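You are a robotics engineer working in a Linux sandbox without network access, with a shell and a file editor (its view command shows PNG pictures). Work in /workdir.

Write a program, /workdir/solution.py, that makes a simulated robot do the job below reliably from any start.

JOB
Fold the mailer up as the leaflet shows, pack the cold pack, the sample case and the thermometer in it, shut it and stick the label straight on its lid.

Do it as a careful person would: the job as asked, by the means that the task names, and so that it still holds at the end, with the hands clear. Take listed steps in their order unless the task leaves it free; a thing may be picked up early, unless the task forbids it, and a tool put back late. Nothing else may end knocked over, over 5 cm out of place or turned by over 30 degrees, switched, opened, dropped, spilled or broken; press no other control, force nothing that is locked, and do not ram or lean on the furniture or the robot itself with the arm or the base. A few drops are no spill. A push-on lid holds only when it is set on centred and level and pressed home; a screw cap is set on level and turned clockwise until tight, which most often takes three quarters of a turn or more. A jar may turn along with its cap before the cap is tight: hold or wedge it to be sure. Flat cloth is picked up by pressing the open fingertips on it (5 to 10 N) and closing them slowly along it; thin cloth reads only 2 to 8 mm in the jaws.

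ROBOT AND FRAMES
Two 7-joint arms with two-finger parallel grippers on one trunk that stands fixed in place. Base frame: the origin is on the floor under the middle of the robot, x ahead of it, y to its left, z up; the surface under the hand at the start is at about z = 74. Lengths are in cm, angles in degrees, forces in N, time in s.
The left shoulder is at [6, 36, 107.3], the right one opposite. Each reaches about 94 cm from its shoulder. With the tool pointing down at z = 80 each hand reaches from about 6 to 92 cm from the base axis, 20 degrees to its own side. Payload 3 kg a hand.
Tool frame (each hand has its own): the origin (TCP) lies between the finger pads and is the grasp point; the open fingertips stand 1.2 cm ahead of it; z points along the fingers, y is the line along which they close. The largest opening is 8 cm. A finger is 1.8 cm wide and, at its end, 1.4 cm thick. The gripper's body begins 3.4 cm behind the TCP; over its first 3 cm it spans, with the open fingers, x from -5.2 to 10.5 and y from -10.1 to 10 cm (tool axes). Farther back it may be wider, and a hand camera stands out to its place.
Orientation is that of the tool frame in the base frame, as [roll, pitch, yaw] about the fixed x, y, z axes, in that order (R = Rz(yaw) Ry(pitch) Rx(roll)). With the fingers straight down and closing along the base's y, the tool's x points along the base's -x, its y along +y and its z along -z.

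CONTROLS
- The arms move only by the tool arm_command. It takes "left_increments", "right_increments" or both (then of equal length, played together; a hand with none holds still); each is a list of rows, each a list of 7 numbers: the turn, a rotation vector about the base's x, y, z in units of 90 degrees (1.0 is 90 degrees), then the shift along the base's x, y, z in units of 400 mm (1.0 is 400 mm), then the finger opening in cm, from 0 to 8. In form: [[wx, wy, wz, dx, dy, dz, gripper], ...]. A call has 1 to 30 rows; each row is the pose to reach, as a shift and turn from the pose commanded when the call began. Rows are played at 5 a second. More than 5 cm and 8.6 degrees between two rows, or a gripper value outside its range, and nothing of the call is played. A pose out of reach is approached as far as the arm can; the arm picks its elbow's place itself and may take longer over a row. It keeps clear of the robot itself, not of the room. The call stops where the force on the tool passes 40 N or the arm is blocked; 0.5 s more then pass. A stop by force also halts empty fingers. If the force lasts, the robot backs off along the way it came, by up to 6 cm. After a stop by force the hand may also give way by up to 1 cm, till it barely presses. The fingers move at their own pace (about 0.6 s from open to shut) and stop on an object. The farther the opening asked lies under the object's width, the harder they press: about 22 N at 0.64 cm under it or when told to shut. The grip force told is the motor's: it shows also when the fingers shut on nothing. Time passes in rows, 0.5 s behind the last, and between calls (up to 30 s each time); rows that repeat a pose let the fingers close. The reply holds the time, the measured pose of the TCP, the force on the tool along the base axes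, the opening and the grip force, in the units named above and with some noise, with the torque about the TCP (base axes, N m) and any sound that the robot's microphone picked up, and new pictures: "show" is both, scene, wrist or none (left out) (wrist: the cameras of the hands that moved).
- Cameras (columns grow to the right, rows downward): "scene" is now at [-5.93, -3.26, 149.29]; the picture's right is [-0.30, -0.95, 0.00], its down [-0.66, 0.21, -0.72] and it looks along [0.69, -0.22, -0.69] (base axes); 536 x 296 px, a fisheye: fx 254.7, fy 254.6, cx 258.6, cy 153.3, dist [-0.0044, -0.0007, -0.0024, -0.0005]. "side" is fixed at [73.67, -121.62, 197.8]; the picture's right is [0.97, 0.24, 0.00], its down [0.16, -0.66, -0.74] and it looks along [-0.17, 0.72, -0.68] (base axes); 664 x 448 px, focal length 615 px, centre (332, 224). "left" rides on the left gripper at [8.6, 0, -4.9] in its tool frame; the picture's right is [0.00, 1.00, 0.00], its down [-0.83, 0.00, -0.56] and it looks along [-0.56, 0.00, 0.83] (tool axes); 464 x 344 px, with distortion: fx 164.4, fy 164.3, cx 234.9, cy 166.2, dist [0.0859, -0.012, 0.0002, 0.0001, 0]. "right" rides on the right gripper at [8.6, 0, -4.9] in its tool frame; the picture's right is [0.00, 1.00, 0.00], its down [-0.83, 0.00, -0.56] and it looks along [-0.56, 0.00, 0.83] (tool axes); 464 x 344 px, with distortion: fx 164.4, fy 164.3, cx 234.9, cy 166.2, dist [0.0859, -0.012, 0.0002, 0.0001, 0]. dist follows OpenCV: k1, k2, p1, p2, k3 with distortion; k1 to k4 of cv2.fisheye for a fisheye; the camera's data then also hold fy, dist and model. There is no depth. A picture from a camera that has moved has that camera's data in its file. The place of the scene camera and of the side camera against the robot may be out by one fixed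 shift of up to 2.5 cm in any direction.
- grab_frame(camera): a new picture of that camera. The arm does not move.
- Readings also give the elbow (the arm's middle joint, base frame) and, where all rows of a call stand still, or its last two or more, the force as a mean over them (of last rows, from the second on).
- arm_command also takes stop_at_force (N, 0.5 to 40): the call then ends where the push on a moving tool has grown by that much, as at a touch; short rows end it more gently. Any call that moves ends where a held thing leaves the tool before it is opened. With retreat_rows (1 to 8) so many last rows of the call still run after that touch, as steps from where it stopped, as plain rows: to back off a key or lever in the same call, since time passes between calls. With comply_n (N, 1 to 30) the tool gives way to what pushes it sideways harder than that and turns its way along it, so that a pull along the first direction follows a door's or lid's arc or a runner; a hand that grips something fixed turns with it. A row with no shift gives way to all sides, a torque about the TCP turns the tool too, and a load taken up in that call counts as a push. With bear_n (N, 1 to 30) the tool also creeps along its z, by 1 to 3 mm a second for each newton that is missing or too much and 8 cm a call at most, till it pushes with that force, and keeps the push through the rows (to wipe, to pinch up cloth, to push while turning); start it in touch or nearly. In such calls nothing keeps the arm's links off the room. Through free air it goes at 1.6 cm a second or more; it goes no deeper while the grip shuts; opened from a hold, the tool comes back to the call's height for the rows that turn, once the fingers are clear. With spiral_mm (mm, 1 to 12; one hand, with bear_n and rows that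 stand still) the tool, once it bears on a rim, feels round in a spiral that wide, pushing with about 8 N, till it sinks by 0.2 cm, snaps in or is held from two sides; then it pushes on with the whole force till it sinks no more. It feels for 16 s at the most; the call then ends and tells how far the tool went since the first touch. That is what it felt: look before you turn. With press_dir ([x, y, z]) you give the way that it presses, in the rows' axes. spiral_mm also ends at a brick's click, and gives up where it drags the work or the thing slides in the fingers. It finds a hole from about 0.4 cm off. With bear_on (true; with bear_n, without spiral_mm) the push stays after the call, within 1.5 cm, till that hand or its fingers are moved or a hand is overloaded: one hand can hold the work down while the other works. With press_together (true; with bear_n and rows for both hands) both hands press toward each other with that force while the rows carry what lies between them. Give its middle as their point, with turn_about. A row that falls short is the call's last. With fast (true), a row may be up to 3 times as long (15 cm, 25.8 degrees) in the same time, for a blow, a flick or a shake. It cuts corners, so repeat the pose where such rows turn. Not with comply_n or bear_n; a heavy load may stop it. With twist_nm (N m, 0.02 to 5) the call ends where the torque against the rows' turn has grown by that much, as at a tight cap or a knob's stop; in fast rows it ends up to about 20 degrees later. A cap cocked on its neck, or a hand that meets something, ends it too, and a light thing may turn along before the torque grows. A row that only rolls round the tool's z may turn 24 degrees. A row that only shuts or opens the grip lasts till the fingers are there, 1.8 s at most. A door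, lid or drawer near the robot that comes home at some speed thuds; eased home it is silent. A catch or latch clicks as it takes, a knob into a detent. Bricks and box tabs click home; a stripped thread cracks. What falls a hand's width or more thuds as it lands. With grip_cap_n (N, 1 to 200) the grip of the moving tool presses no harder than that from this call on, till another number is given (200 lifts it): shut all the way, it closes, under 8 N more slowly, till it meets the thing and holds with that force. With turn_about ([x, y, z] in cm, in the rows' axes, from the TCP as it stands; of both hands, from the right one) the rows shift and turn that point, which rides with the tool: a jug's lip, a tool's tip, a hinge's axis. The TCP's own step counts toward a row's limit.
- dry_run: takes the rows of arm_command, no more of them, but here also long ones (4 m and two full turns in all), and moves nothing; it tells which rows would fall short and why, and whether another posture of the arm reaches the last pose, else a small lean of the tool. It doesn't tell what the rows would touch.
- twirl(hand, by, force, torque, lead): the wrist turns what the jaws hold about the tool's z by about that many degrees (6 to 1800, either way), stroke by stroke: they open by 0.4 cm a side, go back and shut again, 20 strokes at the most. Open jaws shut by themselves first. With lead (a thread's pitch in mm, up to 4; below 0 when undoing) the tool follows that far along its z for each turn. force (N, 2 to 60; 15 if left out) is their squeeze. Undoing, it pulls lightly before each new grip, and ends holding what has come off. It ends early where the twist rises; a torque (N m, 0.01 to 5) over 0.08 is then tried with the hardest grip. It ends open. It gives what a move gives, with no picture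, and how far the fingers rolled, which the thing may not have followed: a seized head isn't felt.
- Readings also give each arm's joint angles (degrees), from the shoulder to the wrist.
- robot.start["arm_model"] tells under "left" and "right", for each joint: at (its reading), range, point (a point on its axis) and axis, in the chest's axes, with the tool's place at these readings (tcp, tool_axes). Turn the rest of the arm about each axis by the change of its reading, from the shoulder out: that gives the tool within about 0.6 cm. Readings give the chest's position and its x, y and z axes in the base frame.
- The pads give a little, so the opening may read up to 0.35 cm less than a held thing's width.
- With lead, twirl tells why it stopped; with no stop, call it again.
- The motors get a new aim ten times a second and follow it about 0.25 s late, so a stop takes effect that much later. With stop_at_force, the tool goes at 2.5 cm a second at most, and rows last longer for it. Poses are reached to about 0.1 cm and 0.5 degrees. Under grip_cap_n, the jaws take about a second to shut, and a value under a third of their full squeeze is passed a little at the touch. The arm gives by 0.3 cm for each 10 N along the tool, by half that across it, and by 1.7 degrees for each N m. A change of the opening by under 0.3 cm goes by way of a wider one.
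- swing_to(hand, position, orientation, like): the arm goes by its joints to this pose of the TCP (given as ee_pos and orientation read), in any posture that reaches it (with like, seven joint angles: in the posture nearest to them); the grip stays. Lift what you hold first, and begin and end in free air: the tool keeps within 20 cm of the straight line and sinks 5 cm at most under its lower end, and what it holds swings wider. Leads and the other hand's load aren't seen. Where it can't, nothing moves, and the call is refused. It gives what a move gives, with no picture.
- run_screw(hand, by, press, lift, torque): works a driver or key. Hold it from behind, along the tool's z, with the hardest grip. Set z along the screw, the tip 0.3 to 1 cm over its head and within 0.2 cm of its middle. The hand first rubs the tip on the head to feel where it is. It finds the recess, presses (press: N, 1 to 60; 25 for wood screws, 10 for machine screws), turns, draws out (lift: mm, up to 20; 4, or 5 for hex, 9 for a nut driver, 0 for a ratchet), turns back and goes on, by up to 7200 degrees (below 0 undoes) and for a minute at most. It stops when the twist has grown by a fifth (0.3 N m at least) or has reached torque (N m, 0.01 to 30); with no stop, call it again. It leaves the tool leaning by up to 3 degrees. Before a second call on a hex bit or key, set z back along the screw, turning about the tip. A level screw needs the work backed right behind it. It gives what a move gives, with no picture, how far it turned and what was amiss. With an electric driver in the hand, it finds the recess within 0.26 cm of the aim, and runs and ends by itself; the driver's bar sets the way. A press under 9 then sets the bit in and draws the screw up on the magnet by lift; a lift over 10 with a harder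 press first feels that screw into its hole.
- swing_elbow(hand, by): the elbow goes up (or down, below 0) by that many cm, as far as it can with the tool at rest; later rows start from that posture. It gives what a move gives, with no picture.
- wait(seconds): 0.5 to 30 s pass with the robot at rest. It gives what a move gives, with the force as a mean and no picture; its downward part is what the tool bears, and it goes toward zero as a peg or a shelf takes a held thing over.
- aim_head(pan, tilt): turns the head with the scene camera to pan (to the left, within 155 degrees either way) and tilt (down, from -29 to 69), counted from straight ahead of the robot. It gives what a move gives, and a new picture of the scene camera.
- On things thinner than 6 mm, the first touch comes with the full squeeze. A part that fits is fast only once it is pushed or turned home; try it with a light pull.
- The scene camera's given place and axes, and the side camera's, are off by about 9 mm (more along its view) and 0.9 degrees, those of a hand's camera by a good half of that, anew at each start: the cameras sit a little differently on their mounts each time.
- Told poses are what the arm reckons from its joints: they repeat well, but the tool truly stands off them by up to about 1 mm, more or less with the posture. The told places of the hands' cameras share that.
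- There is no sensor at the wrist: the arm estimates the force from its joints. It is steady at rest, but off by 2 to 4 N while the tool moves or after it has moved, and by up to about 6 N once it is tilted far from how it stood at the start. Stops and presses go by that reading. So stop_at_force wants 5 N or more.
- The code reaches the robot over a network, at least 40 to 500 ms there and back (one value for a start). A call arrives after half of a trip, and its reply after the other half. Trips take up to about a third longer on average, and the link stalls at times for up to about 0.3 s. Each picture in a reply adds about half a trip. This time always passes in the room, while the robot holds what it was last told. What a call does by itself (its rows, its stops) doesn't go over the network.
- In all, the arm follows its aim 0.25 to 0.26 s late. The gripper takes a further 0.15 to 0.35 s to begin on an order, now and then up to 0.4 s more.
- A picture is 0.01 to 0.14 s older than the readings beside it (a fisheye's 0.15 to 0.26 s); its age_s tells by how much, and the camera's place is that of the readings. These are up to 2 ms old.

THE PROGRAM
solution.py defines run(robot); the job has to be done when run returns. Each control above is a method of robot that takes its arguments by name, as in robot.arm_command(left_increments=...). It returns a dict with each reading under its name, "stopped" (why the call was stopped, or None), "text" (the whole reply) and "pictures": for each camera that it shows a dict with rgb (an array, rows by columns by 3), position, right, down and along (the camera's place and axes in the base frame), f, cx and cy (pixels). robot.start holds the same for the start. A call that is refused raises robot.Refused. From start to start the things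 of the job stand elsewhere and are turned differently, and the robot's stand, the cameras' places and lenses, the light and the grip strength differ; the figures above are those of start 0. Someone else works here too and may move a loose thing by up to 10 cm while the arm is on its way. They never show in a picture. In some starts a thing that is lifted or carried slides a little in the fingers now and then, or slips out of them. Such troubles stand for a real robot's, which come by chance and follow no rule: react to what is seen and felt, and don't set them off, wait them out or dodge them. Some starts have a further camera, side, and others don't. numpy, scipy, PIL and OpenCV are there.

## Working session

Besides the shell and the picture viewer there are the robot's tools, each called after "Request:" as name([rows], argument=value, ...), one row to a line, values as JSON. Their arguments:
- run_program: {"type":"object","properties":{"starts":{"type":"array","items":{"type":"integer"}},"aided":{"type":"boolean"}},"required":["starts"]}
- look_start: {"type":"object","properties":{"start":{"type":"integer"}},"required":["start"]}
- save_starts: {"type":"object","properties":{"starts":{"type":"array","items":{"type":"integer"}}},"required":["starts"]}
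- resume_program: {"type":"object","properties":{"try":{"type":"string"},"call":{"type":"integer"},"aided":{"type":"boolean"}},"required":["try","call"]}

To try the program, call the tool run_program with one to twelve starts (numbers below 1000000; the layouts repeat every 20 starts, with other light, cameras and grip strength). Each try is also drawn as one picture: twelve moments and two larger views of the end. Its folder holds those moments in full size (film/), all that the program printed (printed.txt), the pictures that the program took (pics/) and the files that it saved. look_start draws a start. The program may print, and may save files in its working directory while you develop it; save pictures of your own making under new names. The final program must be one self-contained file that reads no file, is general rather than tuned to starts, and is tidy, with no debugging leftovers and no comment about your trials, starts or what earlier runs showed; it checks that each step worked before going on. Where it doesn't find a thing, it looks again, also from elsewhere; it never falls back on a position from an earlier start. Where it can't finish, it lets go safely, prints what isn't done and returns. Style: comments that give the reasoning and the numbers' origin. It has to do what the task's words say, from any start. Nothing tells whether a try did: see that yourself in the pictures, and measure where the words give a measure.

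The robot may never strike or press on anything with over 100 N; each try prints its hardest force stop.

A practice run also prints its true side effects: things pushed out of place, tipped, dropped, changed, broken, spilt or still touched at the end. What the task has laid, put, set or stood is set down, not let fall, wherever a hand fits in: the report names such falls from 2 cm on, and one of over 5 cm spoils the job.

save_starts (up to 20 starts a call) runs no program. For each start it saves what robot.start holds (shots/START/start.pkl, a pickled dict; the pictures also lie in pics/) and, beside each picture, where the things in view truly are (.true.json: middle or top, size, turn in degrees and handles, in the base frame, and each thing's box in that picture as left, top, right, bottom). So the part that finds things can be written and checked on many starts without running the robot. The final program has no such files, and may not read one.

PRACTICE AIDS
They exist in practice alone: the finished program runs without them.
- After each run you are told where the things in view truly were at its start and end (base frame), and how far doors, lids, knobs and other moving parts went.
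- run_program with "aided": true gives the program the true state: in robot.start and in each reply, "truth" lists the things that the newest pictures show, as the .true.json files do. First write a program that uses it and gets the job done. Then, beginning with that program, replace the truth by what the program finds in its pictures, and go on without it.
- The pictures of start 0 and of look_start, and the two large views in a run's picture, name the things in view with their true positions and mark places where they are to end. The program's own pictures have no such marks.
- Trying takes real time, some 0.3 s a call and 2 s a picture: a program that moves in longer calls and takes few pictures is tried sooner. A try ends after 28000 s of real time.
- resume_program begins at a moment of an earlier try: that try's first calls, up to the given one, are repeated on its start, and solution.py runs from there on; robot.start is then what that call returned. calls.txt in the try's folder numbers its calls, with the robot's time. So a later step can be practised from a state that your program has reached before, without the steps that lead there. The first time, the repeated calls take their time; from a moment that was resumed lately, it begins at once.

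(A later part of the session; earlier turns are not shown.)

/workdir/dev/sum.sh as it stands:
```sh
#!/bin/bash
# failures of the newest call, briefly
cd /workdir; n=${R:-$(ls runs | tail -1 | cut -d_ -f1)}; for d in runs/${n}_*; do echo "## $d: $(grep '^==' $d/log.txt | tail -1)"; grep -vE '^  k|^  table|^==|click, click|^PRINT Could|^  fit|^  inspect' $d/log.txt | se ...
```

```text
truly, at the start (base frame, cm): mailer middle [43.9, 5.8, 74.1], turned -85.0 degrees; cold pack middle [42.1, 35.6, 74.9], turned 172.0 degrees; mailer inside top [44.3, 5.8, 74.3], turned -85.0 degrees; sample case middle [30.3, 25.2, 75.0], turned 161.0 degrees; thermometer middle [52.6, 39.3, 74.8], turned -133.0 degrees; label middle [47.6, -39.2, 81.5], turned -97.0 degrees; mailer right outer wall middle [45.1, -7.6, 74.1], turned to 0.0 degrees (shut 90.0, open 0.0); mailer right wall top middle [45.4, -11.1, 74.1], turned to 0.0 degrees (shut 90.0, open 0.0); mailer right back ear middle [54.4, -6.2, 74.1], turned to 0.0 degrees (shut 90.0, open 0.0); mailer right inner wall middle [45.7, -14.5, 74.1], turned to 0.0 degrees (shut 90.0, open 0.0); mailer left inner wall middle [42.1, 26.1, 74.1], turned to 0.0 degrees (shut 90.0, open 0.0); mailer left wall top middle [42.4, 22.7, 74.1], turned to 0.0 degrees (shut 90.0, open 0.0); mailer right front ear middle [35.7, -7.9, 74.1], turned to 0.0 degrees (shut 90.0, open 0.0); mailer left back ear middle [52.1, 19.5, 74.1], turned to 0.0 degrees (shut 90.0, open 0.0); mailer left outer wall middle [42.7, 19.3, 74.1], turned to 0.0 degrees (shut 90.0, open 0.0); mailer back wall middle [53.4, 6.7, 74.1], turned to 0.0 degrees (shut 90.0, open 0.0)
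truly, at the end (base frame, cm): mailer middle [43.9, 5.8, 74.1], turned -85.0 degrees; cold pack middle [42.1, 35.6, 74.9], turned 172.0 degrees; mailer inside top [44.3, 5.8, 74.3], turned -85.0 degrees; sample case middle [30.3, 25.2, 75.0], turned 161.0 degrees; thermometer middle [52.6, 39.3, 74.8], turned -133.0 degrees; label middle [47.6, -39.2, 81.5], turned -97.0 degrees; label feeder middle [51.1, -39.6, 77.7], turned -97.0 degrees; mailer left inner wall middle [42.1, 26.1, 74.1], turned to 0.0 degrees (shut 90.0, open 0.0); mailer left wall top middle [42.4, 22.7, 74.1], turned to 0.0 degrees (shut 90.0, open 0.0); mailer left outer wall middle [42.7, 19.3, 74.1], turned to 0.0 degrees (shut 90.0, open 0.0); mailer left back ear middle [52.1, 19.5, 74.1], turned to 0.0 degrees (shut 90.0, open 0.0); mailer right inner wall middle [45.7, -14.5, 74.1], turned to 0.0 degrees (shut 90.0, open 0.0); mailer left front ear middle [33.3, 17.8, 74.1], turned to -0.0 degrees (shut 90.0, open 0.0); mailer left lid wing middle [61.8, 19.0, 74.1], turned to 0.0 degrees (shut 90.0, open 0.0); mailer right wall top middle [45.4, -11.1, 74.1], turned to 0.0 degrees (shut 90.0, open 0.0); mailer right outer wall middle [45.1, -7.6, 74.1], turned to 0.0 degrees (shut 90.0, open 0.0)
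truly, parts that move: mailer right outer wall turns from 90 (shut) to 0 (open) degrees: 0 at the start, 0 to 0 on the way, 0 at the end; mailer right wall top turns from 90 (shut) to 0 (open) degrees: 0 at the start, 0 to 0 on the way, 0 at the end; mailer right back ear turns from 90 (shut) to 0 (open) degrees: 0 at the start, 0 to 0 on the way, 0 at the end; mailer right inner wall turns from 90 (shut) to 0 (open) degrees: 0 at the start, 0 to 0 on the way, 0 at the end; mailer left inner wall turns from 90 (shut) to 0 (open) degrees: 0 at the start, 0 to 0 on the way, 0 at the end; mailer left wall top turns from 90 (shut) to 0 (open) degrees: 0 at the start, 0 to 0 on the way, 0 at the end; mailer right front ear turns from 90 (shut) to 0 (open) degrees: 0 at the start, 0 to 0 on the way, 0 at the end; mailer left back ear turns from 90 (shut) to 0 (open) degrees: 0 at the start, 0 to 0 on the way, 0 at the end

start 14: the program ran to its end; ended at 1110 s after 619 calls; force stops 0; side effects: none; picture: runs/081_start14/film.png
truly, at the start (base frame, cm): mailer middle [47.9, 1.3, 74.1], turned -91.0 degrees; cold pack middle [53.4, 35.4, 74.9], turned -168.0 degrees; mailer inside top [48.3, 1.3, 74.3], turned -91.0 degrees; sample case middle [60.3, 22.5, 75.0], turned -105.0 degrees; thermometer middle [62.5, 43.3, 74.8], turned 110.0 degrees; label middle [47.3, -37.3, 81.5], turned -74.0 degrees; mailer left inner wall middle [48.4, 21.7, 74.1], turned to 0.0 degrees (shut 90.0, open 0.0); mailer right back ear middle [57.0, -11.8, 74.1], turned to 0.0 degrees (shut 90.0, open 0.0); mailer left wall top middle [48.3, 18.3, 74.1], turned to 0.0 degrees (shut 90.0, open 0.0); mailer right outer wall middle [47.5, -12.2, 74.1], turned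 to 0.0 degrees (shut 90.0, open 0.0); mailer right wall top middle [47.4, -15.7, 74.1], turned to 0.0 degrees (shut 90.0, open 0.0); mailer right lid wing middle [66.7, -10.7, 74.1], turned to 0.0 degrees (shut 90.0, open 0.0); mailer right inner wall middle [47.4, -19.1, 74.1], turned to 0.0 degrees (shut 90.0, open 0.0); mailer back wall middle [57.4, 1.1, 74.1], turned to -0.0 degrees (shut 90.0, open 0.0); mailer left outer wall middle [48.2, 14.8, 74.1], turned to 0.0 degrees (shut 90.0, open 0.0); mailer lid middle [66.8, 0.8, 74.1], turned to -0.0 degrees (shut 90.0, open 0.0)
truly, at the end (base frame, cm): mailer middle [47.7, -3.7, 74.1], turned -89.0 degrees; cold pack middle [48.0, -8.8, 75.2], turned -89.0 degrees; mailer inside top [48.1, -3.7, 74.3], turned -89.0 degrees; sample case middle [47.7, 0.9, 75.3], turned 91.0 degrees; label middle [47.4, -5.4, 80.4], turned -89.0 degrees; label feeder middle [50.8, -36.3, 77.7], turned -74.0 degrees; mailer right wall top middle [47.9, -13.8, 80.5], turned to 80.6 degrees (shut 90.0, open 0.0); mailer right outer wall middle [47.9, -14.1, 77.3], turned to 89.6 degrees (shut 90.0, open 0.0); mailer right front ear middle [44.0, -13.8, 77.5], turned to 89.7 degrees (shut 90.0, open 0.0); mailer right lid wing middle [48.0, -13.0, 77.9], turned to 89.1 degrees (shut 90.0, open 0.0); mailer right inner wall middle [47.9, -13.4, 77.5], turned to 98.6 degrees (shut 90.0, open 0.0); mailer left wall top middle [47.6, 6.3, 80.5], turned to 80.0 degrees (shut 90.0, open 0.0); mailer left outer wall middle [47.6, 6.6, 77.3], turned to 89.6 degrees (shut 90.0, open 0.0); mailer lid middle [47.9, -3.7, 80.2], turned to 92.4 degrees (shut 90.0, open 0.0); mailer left front ear middle [43.7, 6.2, 77.5], turned to 89.6 degrees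 (shut 90.0, open 0.0); mailer left inner wall middle [47.6, 5.9, 77.5], turned to 99.2 degrees (shut 90.0, open 0.0)
truly, parts that move: mailer left inner wall turns from 90 (shut) to 0 (open) degrees: 0 at the start, 0 to 110.6 on the way, 99.2 at the end; mailer right back ear turns from 90 (shut) to 0 (open) degrees: 0 at the start, 0 to 163.2 on the way, 89.6 at the end; mailer left wall top turns from 90 (shut) to 0 (open) degrees: 0 at the start, 0 to 98.7 on the way, 80 at the end; mailer right outer wall turns from 90 (shut) to 0 (open) degrees: 0 at the start, -1.2 to 90.6 on the way, 89.6 at the end; mailer right wall top turns from 90 (shut) to 0 (open) degrees: 0 at the start, 0 to 98.6 on the way, 80.6 at the end; mailer right lid wing turns from 90 (shut) to 0 (open) degrees: 0 at the start, 0 to 166.6 on the way, 89.1 at the end; mailer right inner wall turns from 90 (shut) to 0 (open) degrees: 0 at the start, 0 to 111.5 on the way, 98.6 at the end; mailer back wall turns from 90 (shut) to 0 (open) degrees: -0 at the start, -0 to 136.3 on the way, 89.7 at the end

start 56: the program ran to its end; ended at 1201 s after 575 calls; force stops 0; side effects: none; picture: runs/081_start56/film.png
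truly, at the start (base frame, cm): mailer middle [37.5, -0.7, 74.1], turned -99.0 degrees; cold pack middle [47.3, 38.6, 74.9], turned 95.0 degrees; mailer inside top [37.9, -0.7, 74.3], turned -99.0 degrees; sample case middle [30.0, 33.9, 75.0], turned 149.0 degrees; thermometer middle [27.8, 22.0, 74.8], turned 90.0 degrees; label middle [32.4, -32.3, 81.5], turned -129.0 degrees; mailer left inner wall middle [40.7, 19.5, 74.1], turned to 0.0 degrees (shut 90.0, open 0.0); mailer left wall top middle [40.2, 16.1, 74.1], turned to 0.0 degrees (shut 90.0, open 0.0); mailer left outer wall middle [39.6, 12.7, 74.1], turned to 0.0 degrees (shut 90.0, open 0.0); mailer back wall middle [47.0, -2.2, 74.1], turned to -0.0 degrees (shut 90.0, open 0.0); mailer left front ear middle [30.2, 13.5, 74.1], turned to -0.0 degrees (shut 90.0, open 0.0); mailer right outer wall middle [35.5, -14.0, 74.1], turned to 0.0 degrees (shut 90.0, open 0.0); mailer right back ear middle [44.9, -14.8, 74.1], turned to 0.0 degrees (shut 90.0, open 0.0); mailer front wall middle [28.1, 0.8, 74.1], turned to 0.0 degrees (shut 90.0, open 0.0); mailer left back ear middle [48.8, 10.6, 74.1], turned to 0.0 degrees (shut 90.0, open 0.0); mailer right wall top middle [34.9, -17.5, 74.1], turned to 0.0 degrees (shut 90.0, open 0.0)
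truly, at the end (base frame, cm): mailer middle [47.9, -2.9, 74.1], turned -91.0 degrees; cold pack middle [48.0, -7.7, 75.2], turned 89.0 degrees; mailer inside top [48.3, -2.9, 74.3], turned -91.0 degrees; sample case middle [48.3, 2.1, 75.3], turned 88.0 degrees; thermometer middle [48.5, -2.8, 75.1], turned -94.0 degrees; label middle [47.5, -4.4, 80.4], turned -91.0 degrees; label feeder middle [35.1, -34.6, 77.7], turned -129.0 degrees; mailer right wall top middle [47.7, -12.9, 80.5], turned to 80.6 degrees (shut 90.0, open 0.0); mailer right outer wall middle [47.7, -13.3, 77.3], turned to 89.6 degrees (shut 90.0, open 0.0); mailer right lid wing middle [47.9, -12.1, 77.9], turned to 89.1 degrees (shut 90.0, open 0.0); mailer right front ear middle [43.8, -12.8, 77.5], turned to 89.7 degrees (shut 90.0, open 0.0); mailer right inner wall middle [47.7, -12.5, 77.5], turned to 98.6 degrees (shut 90.0, open 0.0); mailer right back ear middle [51.3, -13.0, 77.2], turned to 89.6 degrees (shut 90.0, open 0.0); mailer left wall top middle [48.1, 7.1, 80.5], turned to 79.8 degrees (shut 90.0, open 0.0); mailer left outer wall middle [48.1, 7.4, 77.3], turned to 89.6 degrees (shut 90.0, open 0.0); mailer left front ear middle [44.2, 7.2, 77.5], turned to 89.6 degrees (shut 90.0, open 0.0)
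truly, parts that move: mailer left inner wall turns from 90 (shut) to 0 (open) degrees: 0 at the start, 0 to 110.2 on the way, 99.5 at the end; mailer left wall top turns from 90 (shut) to 0 (open) degrees: 0 at the start, 0 to 98.1 on the way, 79.8 at the end; mailer left outer wall turns from 90 (shut) to 0 (open) degrees: 0 at the start, -0.7 to 93.2 on the way, 89.6 at the end; mailer back wall turns from 90 (shut) to 0 (open) degrees: -0 at the start, -0 to 135.9 on the way, 89 at the end; mailer left front ear turns from 90 (shut) to 0 (open) degrees: -0 at the start, -0 to 169.4 on the way, 89.6 at the end; mailer right outer wall turns from 90 (shut) to 0 (open) degrees: 0 at the start, -0.7 to 90.4 on the way, 89.6 at the end; mailer right back ear turns from 90 (shut) to 0 (open) degrees: 0 at the start, 0 to 163.7 on the way, 89.6 at the end; mailer front wall turns from 90 (shut) to 0 (open) degrees: 0 at the start, -20.2 to 121.1 on the way, 84 at the end

start 57: the program ran to its end; ended at 1074 s after 568 calls; force stops 0; side effects: none; picture: runs/081_start57/film.png
truly, at the start (base frame, cm): mailer middle [47.5, -1.2, 74.1], turned -70.0 degrees; cold pack middle [67.7, 24.8, 74.9], turned 178.0 degrees; mailer inside top [47.8, -1.1, 74.3], turned -70.0 degrees; sample case middle [53.7, 24.8, 75.0], turned 3.0 degrees; thermometer middle [58.0, 44.5, 74.8], turned -56.0 degrees; label middle [53.7, -39.0, 81.5], turned -79.0 degrees; mailer left inner wall middle [40.6, 18.0, 74.1], turned to 0.0 degrees (shut 90.0, open 0.0); mailer left wall top middle [41.8, 14.8, 74.1], turned to 0.0 degrees (shut 90.0, open 0.0); mailer left back ear middle [52.0, 14.0, 74.1], turned to 0.0 degrees (shut 90.0, open 0.0); mailer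 right outer wall middle [52.0, -14.0, 74.1], turned to 0.0 degrees (shut 90.0, open 0.0); mailer left outer wall middle [42.9, 11.5, 74.1], turned to 0.0 degrees (shut 90.0, open 0.0); mailer right wall top middle [53.1, -17.2, 74.1], turned to 0.0 degrees (shut 90.0, open 0.0); mailer right back ear middle [60.6, -10.2, 74.1], turned to 0.0 degrees (shut 90.0, open 0.0); mailer left lid wing middle [61.6, 16.0, 74.1], turned to 0.0 degrees (shut 90.0, open 0.0); mailer right inner wall middle [54.3, -20.5, 74.1], turned to 0.0 degrees (shut 90.0, open 0.0); mailer right front ear middle [42.9, -16.5, 74.1], turned to -0.0 degrees (shut 90.0, open 0.0)
truly, at the end (base frame, cm): mailer middle [47.9, -3.1, 74.1], turned -90.0 degrees; cold pack middle [48.2, -7.9, 75.2], turned -90.0 degrees; mailer inside top [48.3, -3.1, 74.3], turned -90.0 degrees; sample case middle [48.0, 1.5, 75.3], turned -90.0 degrees; thermometer middle [48.0, -3.1, 75.1], turned -90.0 degrees; label middle [47.5, -4.8, 80.4], turned -89.0 degrees; label feeder middle [57.2, -38.3, 77.7], turned -79.0 degrees; mailer right wall top middle [47.8, -13.1, 80.5], turned to 79.4 degrees (shut 90.0, open 0.0); mailer right outer wall middle [47.8, -13.4, 77.3], turned to 89.6 degrees (shut 90.0, open 0.0); mailer right lid wing middle [48.0, -12.3, 77.9], turned to 89.1 degrees (shut 90.0, open 0.0); mailer right front ear middle [44.0, -13.1, 77.5], turned to 89.8 degrees (shut 90.0, open 0.0); mailer right inner wall middle [47.8, -12.7, 77.5], turned to 99.9 degrees (shut 90.0, open 0.0); mailer right back ear middle [51.4, -13.1, 77.2], turned to 89.6 degrees (shut 90.0, open 0.0); mailer left wall top middle [48.0, 6.9, 80.5], turned to 76.7 degrees (shut 90.0, open 0.0); mailer left outer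 wall middle [48.0, 7.2, 77.3], turned to 89.7 degrees (shut 90.0, open 0.0); mailer left front ear middle [44.1, 6.9, 77.5], turned to 89.5 degrees (shut 90.0, open 0.0)
truly, parts that move: mailer left inner wall turns from 90 (shut) to 0 (open) degrees: 0 at the start, 0 to 113.5 on the way, 102.5 at the end; mailer left wall top turns from 90 (shut) to 0 (open) degrees: 0 at the start, 0 to 83.8 on the way, 76.7 at the end; mailer left back ear turns from 90 (shut) to 0 (open) degrees: 0 at the start, 0 to 170.5 on the way, 89.6 at the end; mailer right outer wall turns from 90 (shut) to 0 (open) degrees: 0 at the start, -0.7 to 90.5 on the way, 89.6 at the end; mailer left outer wall turns from 90 (shut) to 0 (open) degrees: 0 at the start, -0.7 to 93.4 on the way, 89.7 at the end; mailer right wall top turns from 90 (shut) to 0 (open) degrees: 0 at the start, -0.1 to 97.7 on the way, 79.4 at the end; mailer right back ear turns from 90 (shut) to 0 (open) degrees: 0 at the start, 0 to 163.2 on the way, 89.6 at the end; mailer left lid wing turns from 90 (shut) to 0 (open) degrees: 0 at the start, 0 to 168.4 on the way, 89.4 at the end

start 58: the program ran to its end; ended at 1217 s after 650 calls; force stops 1, the hardest at 40 N; side effects: none; picture: runs/081_start58/film.png
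truly, at the start (base frame, cm): mailer middle [39.9, 3.3, 74.1], turned -88.0 degrees; cold pack middle [38.3, 47.2, 74.9], turned 113.0 degrees; mailer inside top [40.3, 3.3, 74.3], turned -88.0 degrees; sample case middle [56.4, 30.3, 75.0], turned 134.0 degrees; thermometer middle [36.6, 33.5, 74.8], turned 62.0 degrees; label middle [60.3, -27.2, 81.5], turned -114.0 degrees; mailer left inner wall middle [39.0, 23.7, 74.1], turned to 0.0 degrees (shut 90.0, open 0.0); mailer right outer wall middle [40.5, -10.2, 74.1], turned to 0.0 degrees (shut 90.0, open 0.0); mailer left wall top middle [39.2, 20.3, 74.1], turned to 0.0 degrees (shut 90.0, open 0.0); mailer right wall top middle [40.6, -13.7, 74.1], turned to 0.0 degrees (shut 90.0, open 0.0); mailer right back ear middle [49.8, -9.1, 74.1], turned to 0.0 degrees (shut 90.0, open 0.0); mailer right front ear middle [31.0, -9.9, 74.1], turned to -0.0 degrees (shut 90.0, open 0.0); mailer left outer wall middle [39.3, 16.8, 74.1], turned to 0.0 degrees (shut 90.0, open 0.0); mailer right inner wall middle [40.8, -17.1, 74.1], turned to 0.0 degrees (shut 90.0, open 0.0); mailer back wall middle [49.5, 3.7, 74.1], turned to -0.0 degrees (shut 90.0, open 0.0); mailer front wall middle [30.4, 2.9, 74.1], turned to 0.0 degrees (shut 90.0, open 0.0)
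truly, at the end (base frame, cm): mailer middle [47.8, -2.6, 74.1], turned -89.0 degrees; cold pack middle [48.4, -7.1, 75.2], turned -89.0 degrees; mailer inside top [48.2, -2.6, 74.3], turned -89.0 degrees; sample case middle [47.9, 2.3, 75.3], turned -89.0 degrees; thermometer middle [48.2, -2.4, 75.1], turned 91.0 degrees; label middle [47.5, -4.0, 80.4], turned -89.0 degrees; mailer right wall top middle [47.9, -12.6, 80.5], turned to 80.3 degrees (shut 90.0, open 0.0); label feeder middle [63.5, -28.6, 77.7], turned -114.0 degrees; mailer right outer wall middle [47.9, -13.0, 77.3], turned to 89.6 degrees (shut 90.0, open 0.0); mailer right front ear middle [44.0, -12.6, 77.5], turned to 89.7 degrees (shut 90.0, open 0.0); mailer right lid wing middle [48.2, -11.8, 77.9], turned to 89.1 degrees (shut 90.0, open 0.0); mailer right inner wall middle [47.9, -12.2, 77.5], turned to 99.0 degrees (shut 90.0, open 0.0); mailer right back ear middle [51.5, -12.6, 77.3], turned to 89.6 degrees (shut 90.0, open 0.0); mailer left wall top middle [47.7, 7.4, 80.5], turned to 80.2 degrees (shut 90.0, open 0.0); mailer left outer wall middle [47.7, 7.7, 77.3], turned to 89.6 degrees (shut 90.0, open 0.0); mailer left front ear middle [43.8, 7.4, 77.5], turned to 89.6 degrees (shut 90.0, open 0.0)
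truly, parts that move: mailer left inner wall turns from 90 (shut) to 0 (open) degrees: 0 at the start, 0 to 111.6 on the way, 99.1 at the end; mailer right outer wall turns from 90 (shut) to 0 (open) degrees: 0 at the start, -2.7 to 90.5 on the way, 89.6 at the end; mailer left wall top turns from 90 (shut) to 0 (open) degrees: 0 at the start, 0 to 98.8 on the way, 80.2 at the end; mailer right wall top turns from 90 (shut) to 0 (open) degrees: 0 at the start, -0.3 to 98.6 on the way, 80.3 at the end; mailer right back ear turns from 90 (shut) to 0 (open) degrees: 0 at the start, 0 to 163.8 on the way, 89.6 at the end; mailer right front ear turns from 90 (shut) to 0 (open) degrees: -0 at the start, -0 to 171.5 on the way, 89.7 at the end; mailer left outer wall turns from 90 (shut) to 0 (open) degrees: 0 at the start, -0.1 to 93.6 on the way, 89.6 at the end; mailer right inner wall turns from 90 (shut) to 0 (open) degrees: 0 at the start, -0.2 to 110.5 on the way, 99 at the end

start 59: the program ran to its end; ended at 991 s after 589 calls; force stops 0; side effects: none; picture: runs/081_start59/film.png
truly, at the start (base frame, cm): mailer middle [49.8, 7.0, 74.1], turned -84.0 degrees; cold pack middle [70.9, 37.6, 74.9], turned -28.0 degrees; mailer inside top [50.2, 7.0, 74.3], turned -84.0 degrees; sample case middle [59.8, 30.5, 75.0], turned 37.0 degrees; thermometer middle [44.7, 43.9, 74.8], turned -53.0 degrees; label middle [62.3, -24.2, 81.5], turned -95.0 degrees; mailer right outer wall middle [51.1, -6.5, 74.1], turned to 0.0 degrees (shut 90.0, open 0.0); mailer right wall top middle [51.5, -9.9, 74.1], turned to 0.0 degrees (shut 90.0, open 0.0); mailer right front ear middle [41.7, -6.8, 74.1], turned to -0.0 degrees (shut 90.0,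 open 0.0); mailer right inner wall middle [51.8, -13.4, 74.1], turned to 0.0 degrees (shut 90.0, open 0.0); mailer right back ear middle [60.5, -4.9, 74.1], turned to 0.0 degrees (shut 90.0, open 0.0); mailer front wall middle [40.3, 6.0, 74.1], turned to 0.0 degrees (shut 90.0, open 0.0); mailer back wall middle [59.3, 7.9, 74.1], turned to -0.0 degrees (shut 90.0, open 0.0); mailer right lid wing middle [69.9, -2.7, 74.1], turned to 0.0 degrees (shut 90.0, open 0.0); mailer left inner wall middle [47.8, 27.3, 74.1], turned to 0.0 degrees (shut 90.0, open 0.0); label feeder middle [65.9, -24.5, 77.7], turned -95.0 degrees
truly, at the end (base frame, cm): mailer middle [48.0, -2.4, 74.1], turned -90.0 degrees; cold pack middle [48.1, -7.1, 75.2], turned 90.0 degrees; mailer inside top [48.4, -2.4, 74.3], turned -90.0 degrees; sample case middle [48.2, 2.3, 75.3], turned 90.0 degrees; thermometer middle [48.3, -2.4, 75.1], turned -90.0 degrees; label middle [47.5, -4.1, 80.4], turned -89.0 degrees; mailer right wall top middle [48.0, -12.5, 80.5], turned to 81.0 degrees (shut 90.0, open 0.0); mailer right outer wall middle [48.0, -12.8, 77.3], turned to 89.6 degrees (shut 90.0, open 0.0); mailer right front ear middle [44.1, -12.4, 77.5], turned to 89.7 degrees (shut 90.0, open 0.0); mailer right lid wing middle [48.3, -11.7, 77.9], turned to 89.3 degrees (shut 90.0, open 0.0); mailer right inner wall middle [48.0, -12.1, 77.5], turned to 98.3 degrees (shut 90.0, open 0.0); mailer right back ear middle [51.6, -12.4, 77.3], turned to 89.6 degrees (shut 90.0, open 0.0); label feeder middle [65.9, -24.5, 77.7], turned -95.0 degrees; mailer left wall top middle [47.9, 7.6, 80.5], turned to 80.4 degrees (shut 90.0, open 0.0); mailer left outer wall middle [47.9, 7.9, 77.3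], turned to 89.6 degrees (shut 90.0, open 0.0); mailer left front ear middle [44.1, 7.6, 77.5], turned to 89.6 degrees (shut 90.0, open 0.0)
truly, parts that move: mailer right outer wall turns from 90 (shut) to 0 (open) degrees: 0 at the start, -3.2 to 90.6 on the way, 89.6 at the end; mailer right wall top turns from 90 (shut) to 0 (open) degrees: 0 at the start, -0.3 to 98.6 on the way, 81 at the end; mailer right front ear turns from 90 (shut) to 0 (open) degrees: -0 at the start, -0 to 172 on the way, 89.7 at the end; mailer right inner wall turns from 90 (shut) to 0 (open) degrees: 0 at the start, -0.4 to 109 on the way, 98.3 at the end; mailer right back ear turns from 90 (shut) to 0 (open) degrees: 0 at the start, 0 to 163 on the way, 89.6 at the end; mailer front wall turns from 90 (shut) to 0 (open) degrees: 0 at the start, -19.7 to 121.6 on the way, 84 at the end; mailer back wall turns from 90 (shut) to 0 (open) degrees: -0 at the start, -0 to 136 on the way, 88.2 at the end; mailer right lid wing turns from 90 (shut) to 0 (open) degrees: 0 at the start, 0 to 167.4 on the way, 89.3 at the end
```

```bash
cd /workdir; H=12 W=170 dev/sum.sh
```

```text
## runs/081_start14: == 19 take the hands away call 615 t=1104
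   TEXT 396 pack:1680 approach:1171 heard: thud | stopped (left hand): the held thing left the tool
FAIL Failed('the arm stopped: stopped (left hand): the held thing left the tool') pack:1680 approach:1171 swing:715 go_by_joints:729
  truth BW=86 FW=87 LBE=90 LFE=90 LIW=99 LOW=90 LWT=80 RBE=90 RFE=90 RIW=99 ROW=90 RWT=80 [47.9, -3.2, 74.1] -90.0
## runs/081_start44: == 19 take the hands away call 580 t=1028
## runs/081_start46: == 19 take the hands away call 598 t=1002
   TEXT 130 hold_for:1247 carry:1238 stopped in row 11 (right hand): the force on the tool passed its limit at 40 N 
FAIL Failed('the arm stopped: stopped in row 11 (right hand): the force on the tool passed its limit at 40 N ') fold_back_wall:1336 hold_for:1247 carry:1238
  truth FW=81 [48.0, -3.2, 74.2] -90.0
   TEXT 356 roll_flap:1416 seat_tabs:1449 stopped in row 4 (right hand): the held thing left the tool
## runs/081_start47: == 19 take the hands away call 634 t=1053
   TEXT 342 lock_right_side:1510 roll_flap:1415 stopped in row 3 (right hand): the held thing left the tool
   TEXT 593 press_label:1862 right hand out of reach, approached as far as the arm can: row 5 (row 5: the arm would meet the other arm; short by 2.6 cm and 0.0 degrees)
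FAIL OutOfReach('a pose is out of reach') press_label:1862 home:735
  truth BW=88 FW=84 LBE=90 LFE=90 LIW=100 LLW=90 LOW=90 LWT=80 L=94 RBE=90 RFE=90 RIW=99 RLW=90 ROW=90 RWT=80 TF=85 [47.5, -2.9, 74.1] -88.0
## runs/081_start49: == 19 take the hands away call 557 t=971
## runs/081_start50: == 19 take the hands away call 603 t=1134
   TEXT 344 lock_right_side:1510 roll_flap:1415 stopped in row 14 (right hand): the held thing left the tool
## runs/081_start52: == 9 lock the right side call 402 t=714
   TEXT 241 roll_flap:1416 seat_tabs:1449 stopped in row 4 (left hand): the held thing left the tool
   TEXT 331 lock_right_side:1510 roll_flap:1415 stopped (right hand): the held thing left the tool
FAIL Failed('the arm stopped: stopped (right hand): the held thing left the tool') lock_right_side:1510 roll_flap:1415 roll:1408 easy_rows:615 go_by_joints:729
  truth BW=86 FW=87 LBE=90 LFE=90 LIW=99 LOW=90 LWT=80 RBE=89 RFE=89 RIW=21 ROW=51 RWT=57 [46.1, 7.2, 74.2] -90.0
   TEXT 375 lock_right_side:1510 roll_flap:1415 stopped in row 5 (right hand): the force on the tool passed its limit at 45 N 
   TEXT 386 lock_right_side:1510 roll_flap:1421 stopped in row 3 (right hand): the force on the tool passed its limit at 48 N 
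FAIL Failed('the arm stopped: stopped in row 3 (right hand): the force on the tool passed its limit at 48 N ') lock_right_side:1510 roll_flap:1421 roll:1408
  truth BW=86 FW=88 LBE=90 LFE=90 LIW=99 LOW=90 LWT=80 RBE=92 RFE=92 RIW=5 ROW=61 RWT=102 [46.3, 7.6, 74.1] -90.0
   TEXT 426 lock_right_side:1510 roll_flap:1415 stopped in row 6 (right hand): the force on the tool passed its limit at 49 N 
FAIL Failed('the arm stopped: stopped in row 6 (right hand): the force on the tool passed its limit at 49 N ') lock_right_side:1510 roll_flap:1415 roll:1408
  truth BW=91 FW=87 LBE=90 LFE=90 LIW=99 LOW=90 LWT=81 RBE=89 RFE=88 RIW=25 ROW=47 RWT=64 [46.5, 7.6, 74.2] -90.0
PRINT Not done: lock the right side, pack the cold pack, pack the sample case, pack the thermometer, fold the right wing, fold the tuck, fold the left wing, shut the lid,
## runs/081_start53: == 1 make room for the blank call 120 t=260
FAIL Failed('the hand does not get at the sample case') make_way:1641 pick:1605
  truth [43.9, 5.8, 74.1] -85.0
FAIL Failed('the hand does not get at the sample case') make_way:1641 pick:1605
  truth [43.9, 5.8, 74.1] -85.0
FAIL Failed('the hand does not get at the sample case') make_way:1641 pick:1605
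  truth [43.9, 5.8, 74.1] -85.0
PRINT Not done: make room for the blank, fold the front wall, fold the back wall, fold the left ears, raise the left flap, lock the left side, fold the right ears, raise 
## runs/081_start56: == 19 take the hands away call 571 t=1194
   TEXT 324 lock_right_side:1510 roll_flap:1415 stopped in row 2 (right hand): the held thing left the tool
## runs/081_start57: == 19 take the hands away call 564 t=1068
## runs/081_start58: == 19 take the hands away call 646 t=1210
   TEXT 70 lift_front_wall:1315 stopped in row 21 (left hand): the force on the tool passed its limit at 40 N 
   TEXT 349 lock_right_side:1510 roll_flap:1415 stopped in row 6 (right hand): the held thing left the tool
## runs/081_start59: == 19 take the hands away call 585 t=986
   TEXT 330 lock_right_side:1510 roll_flap:1415 stopped in row 3 (right hand): the held thing left the tool
01:16:34
```

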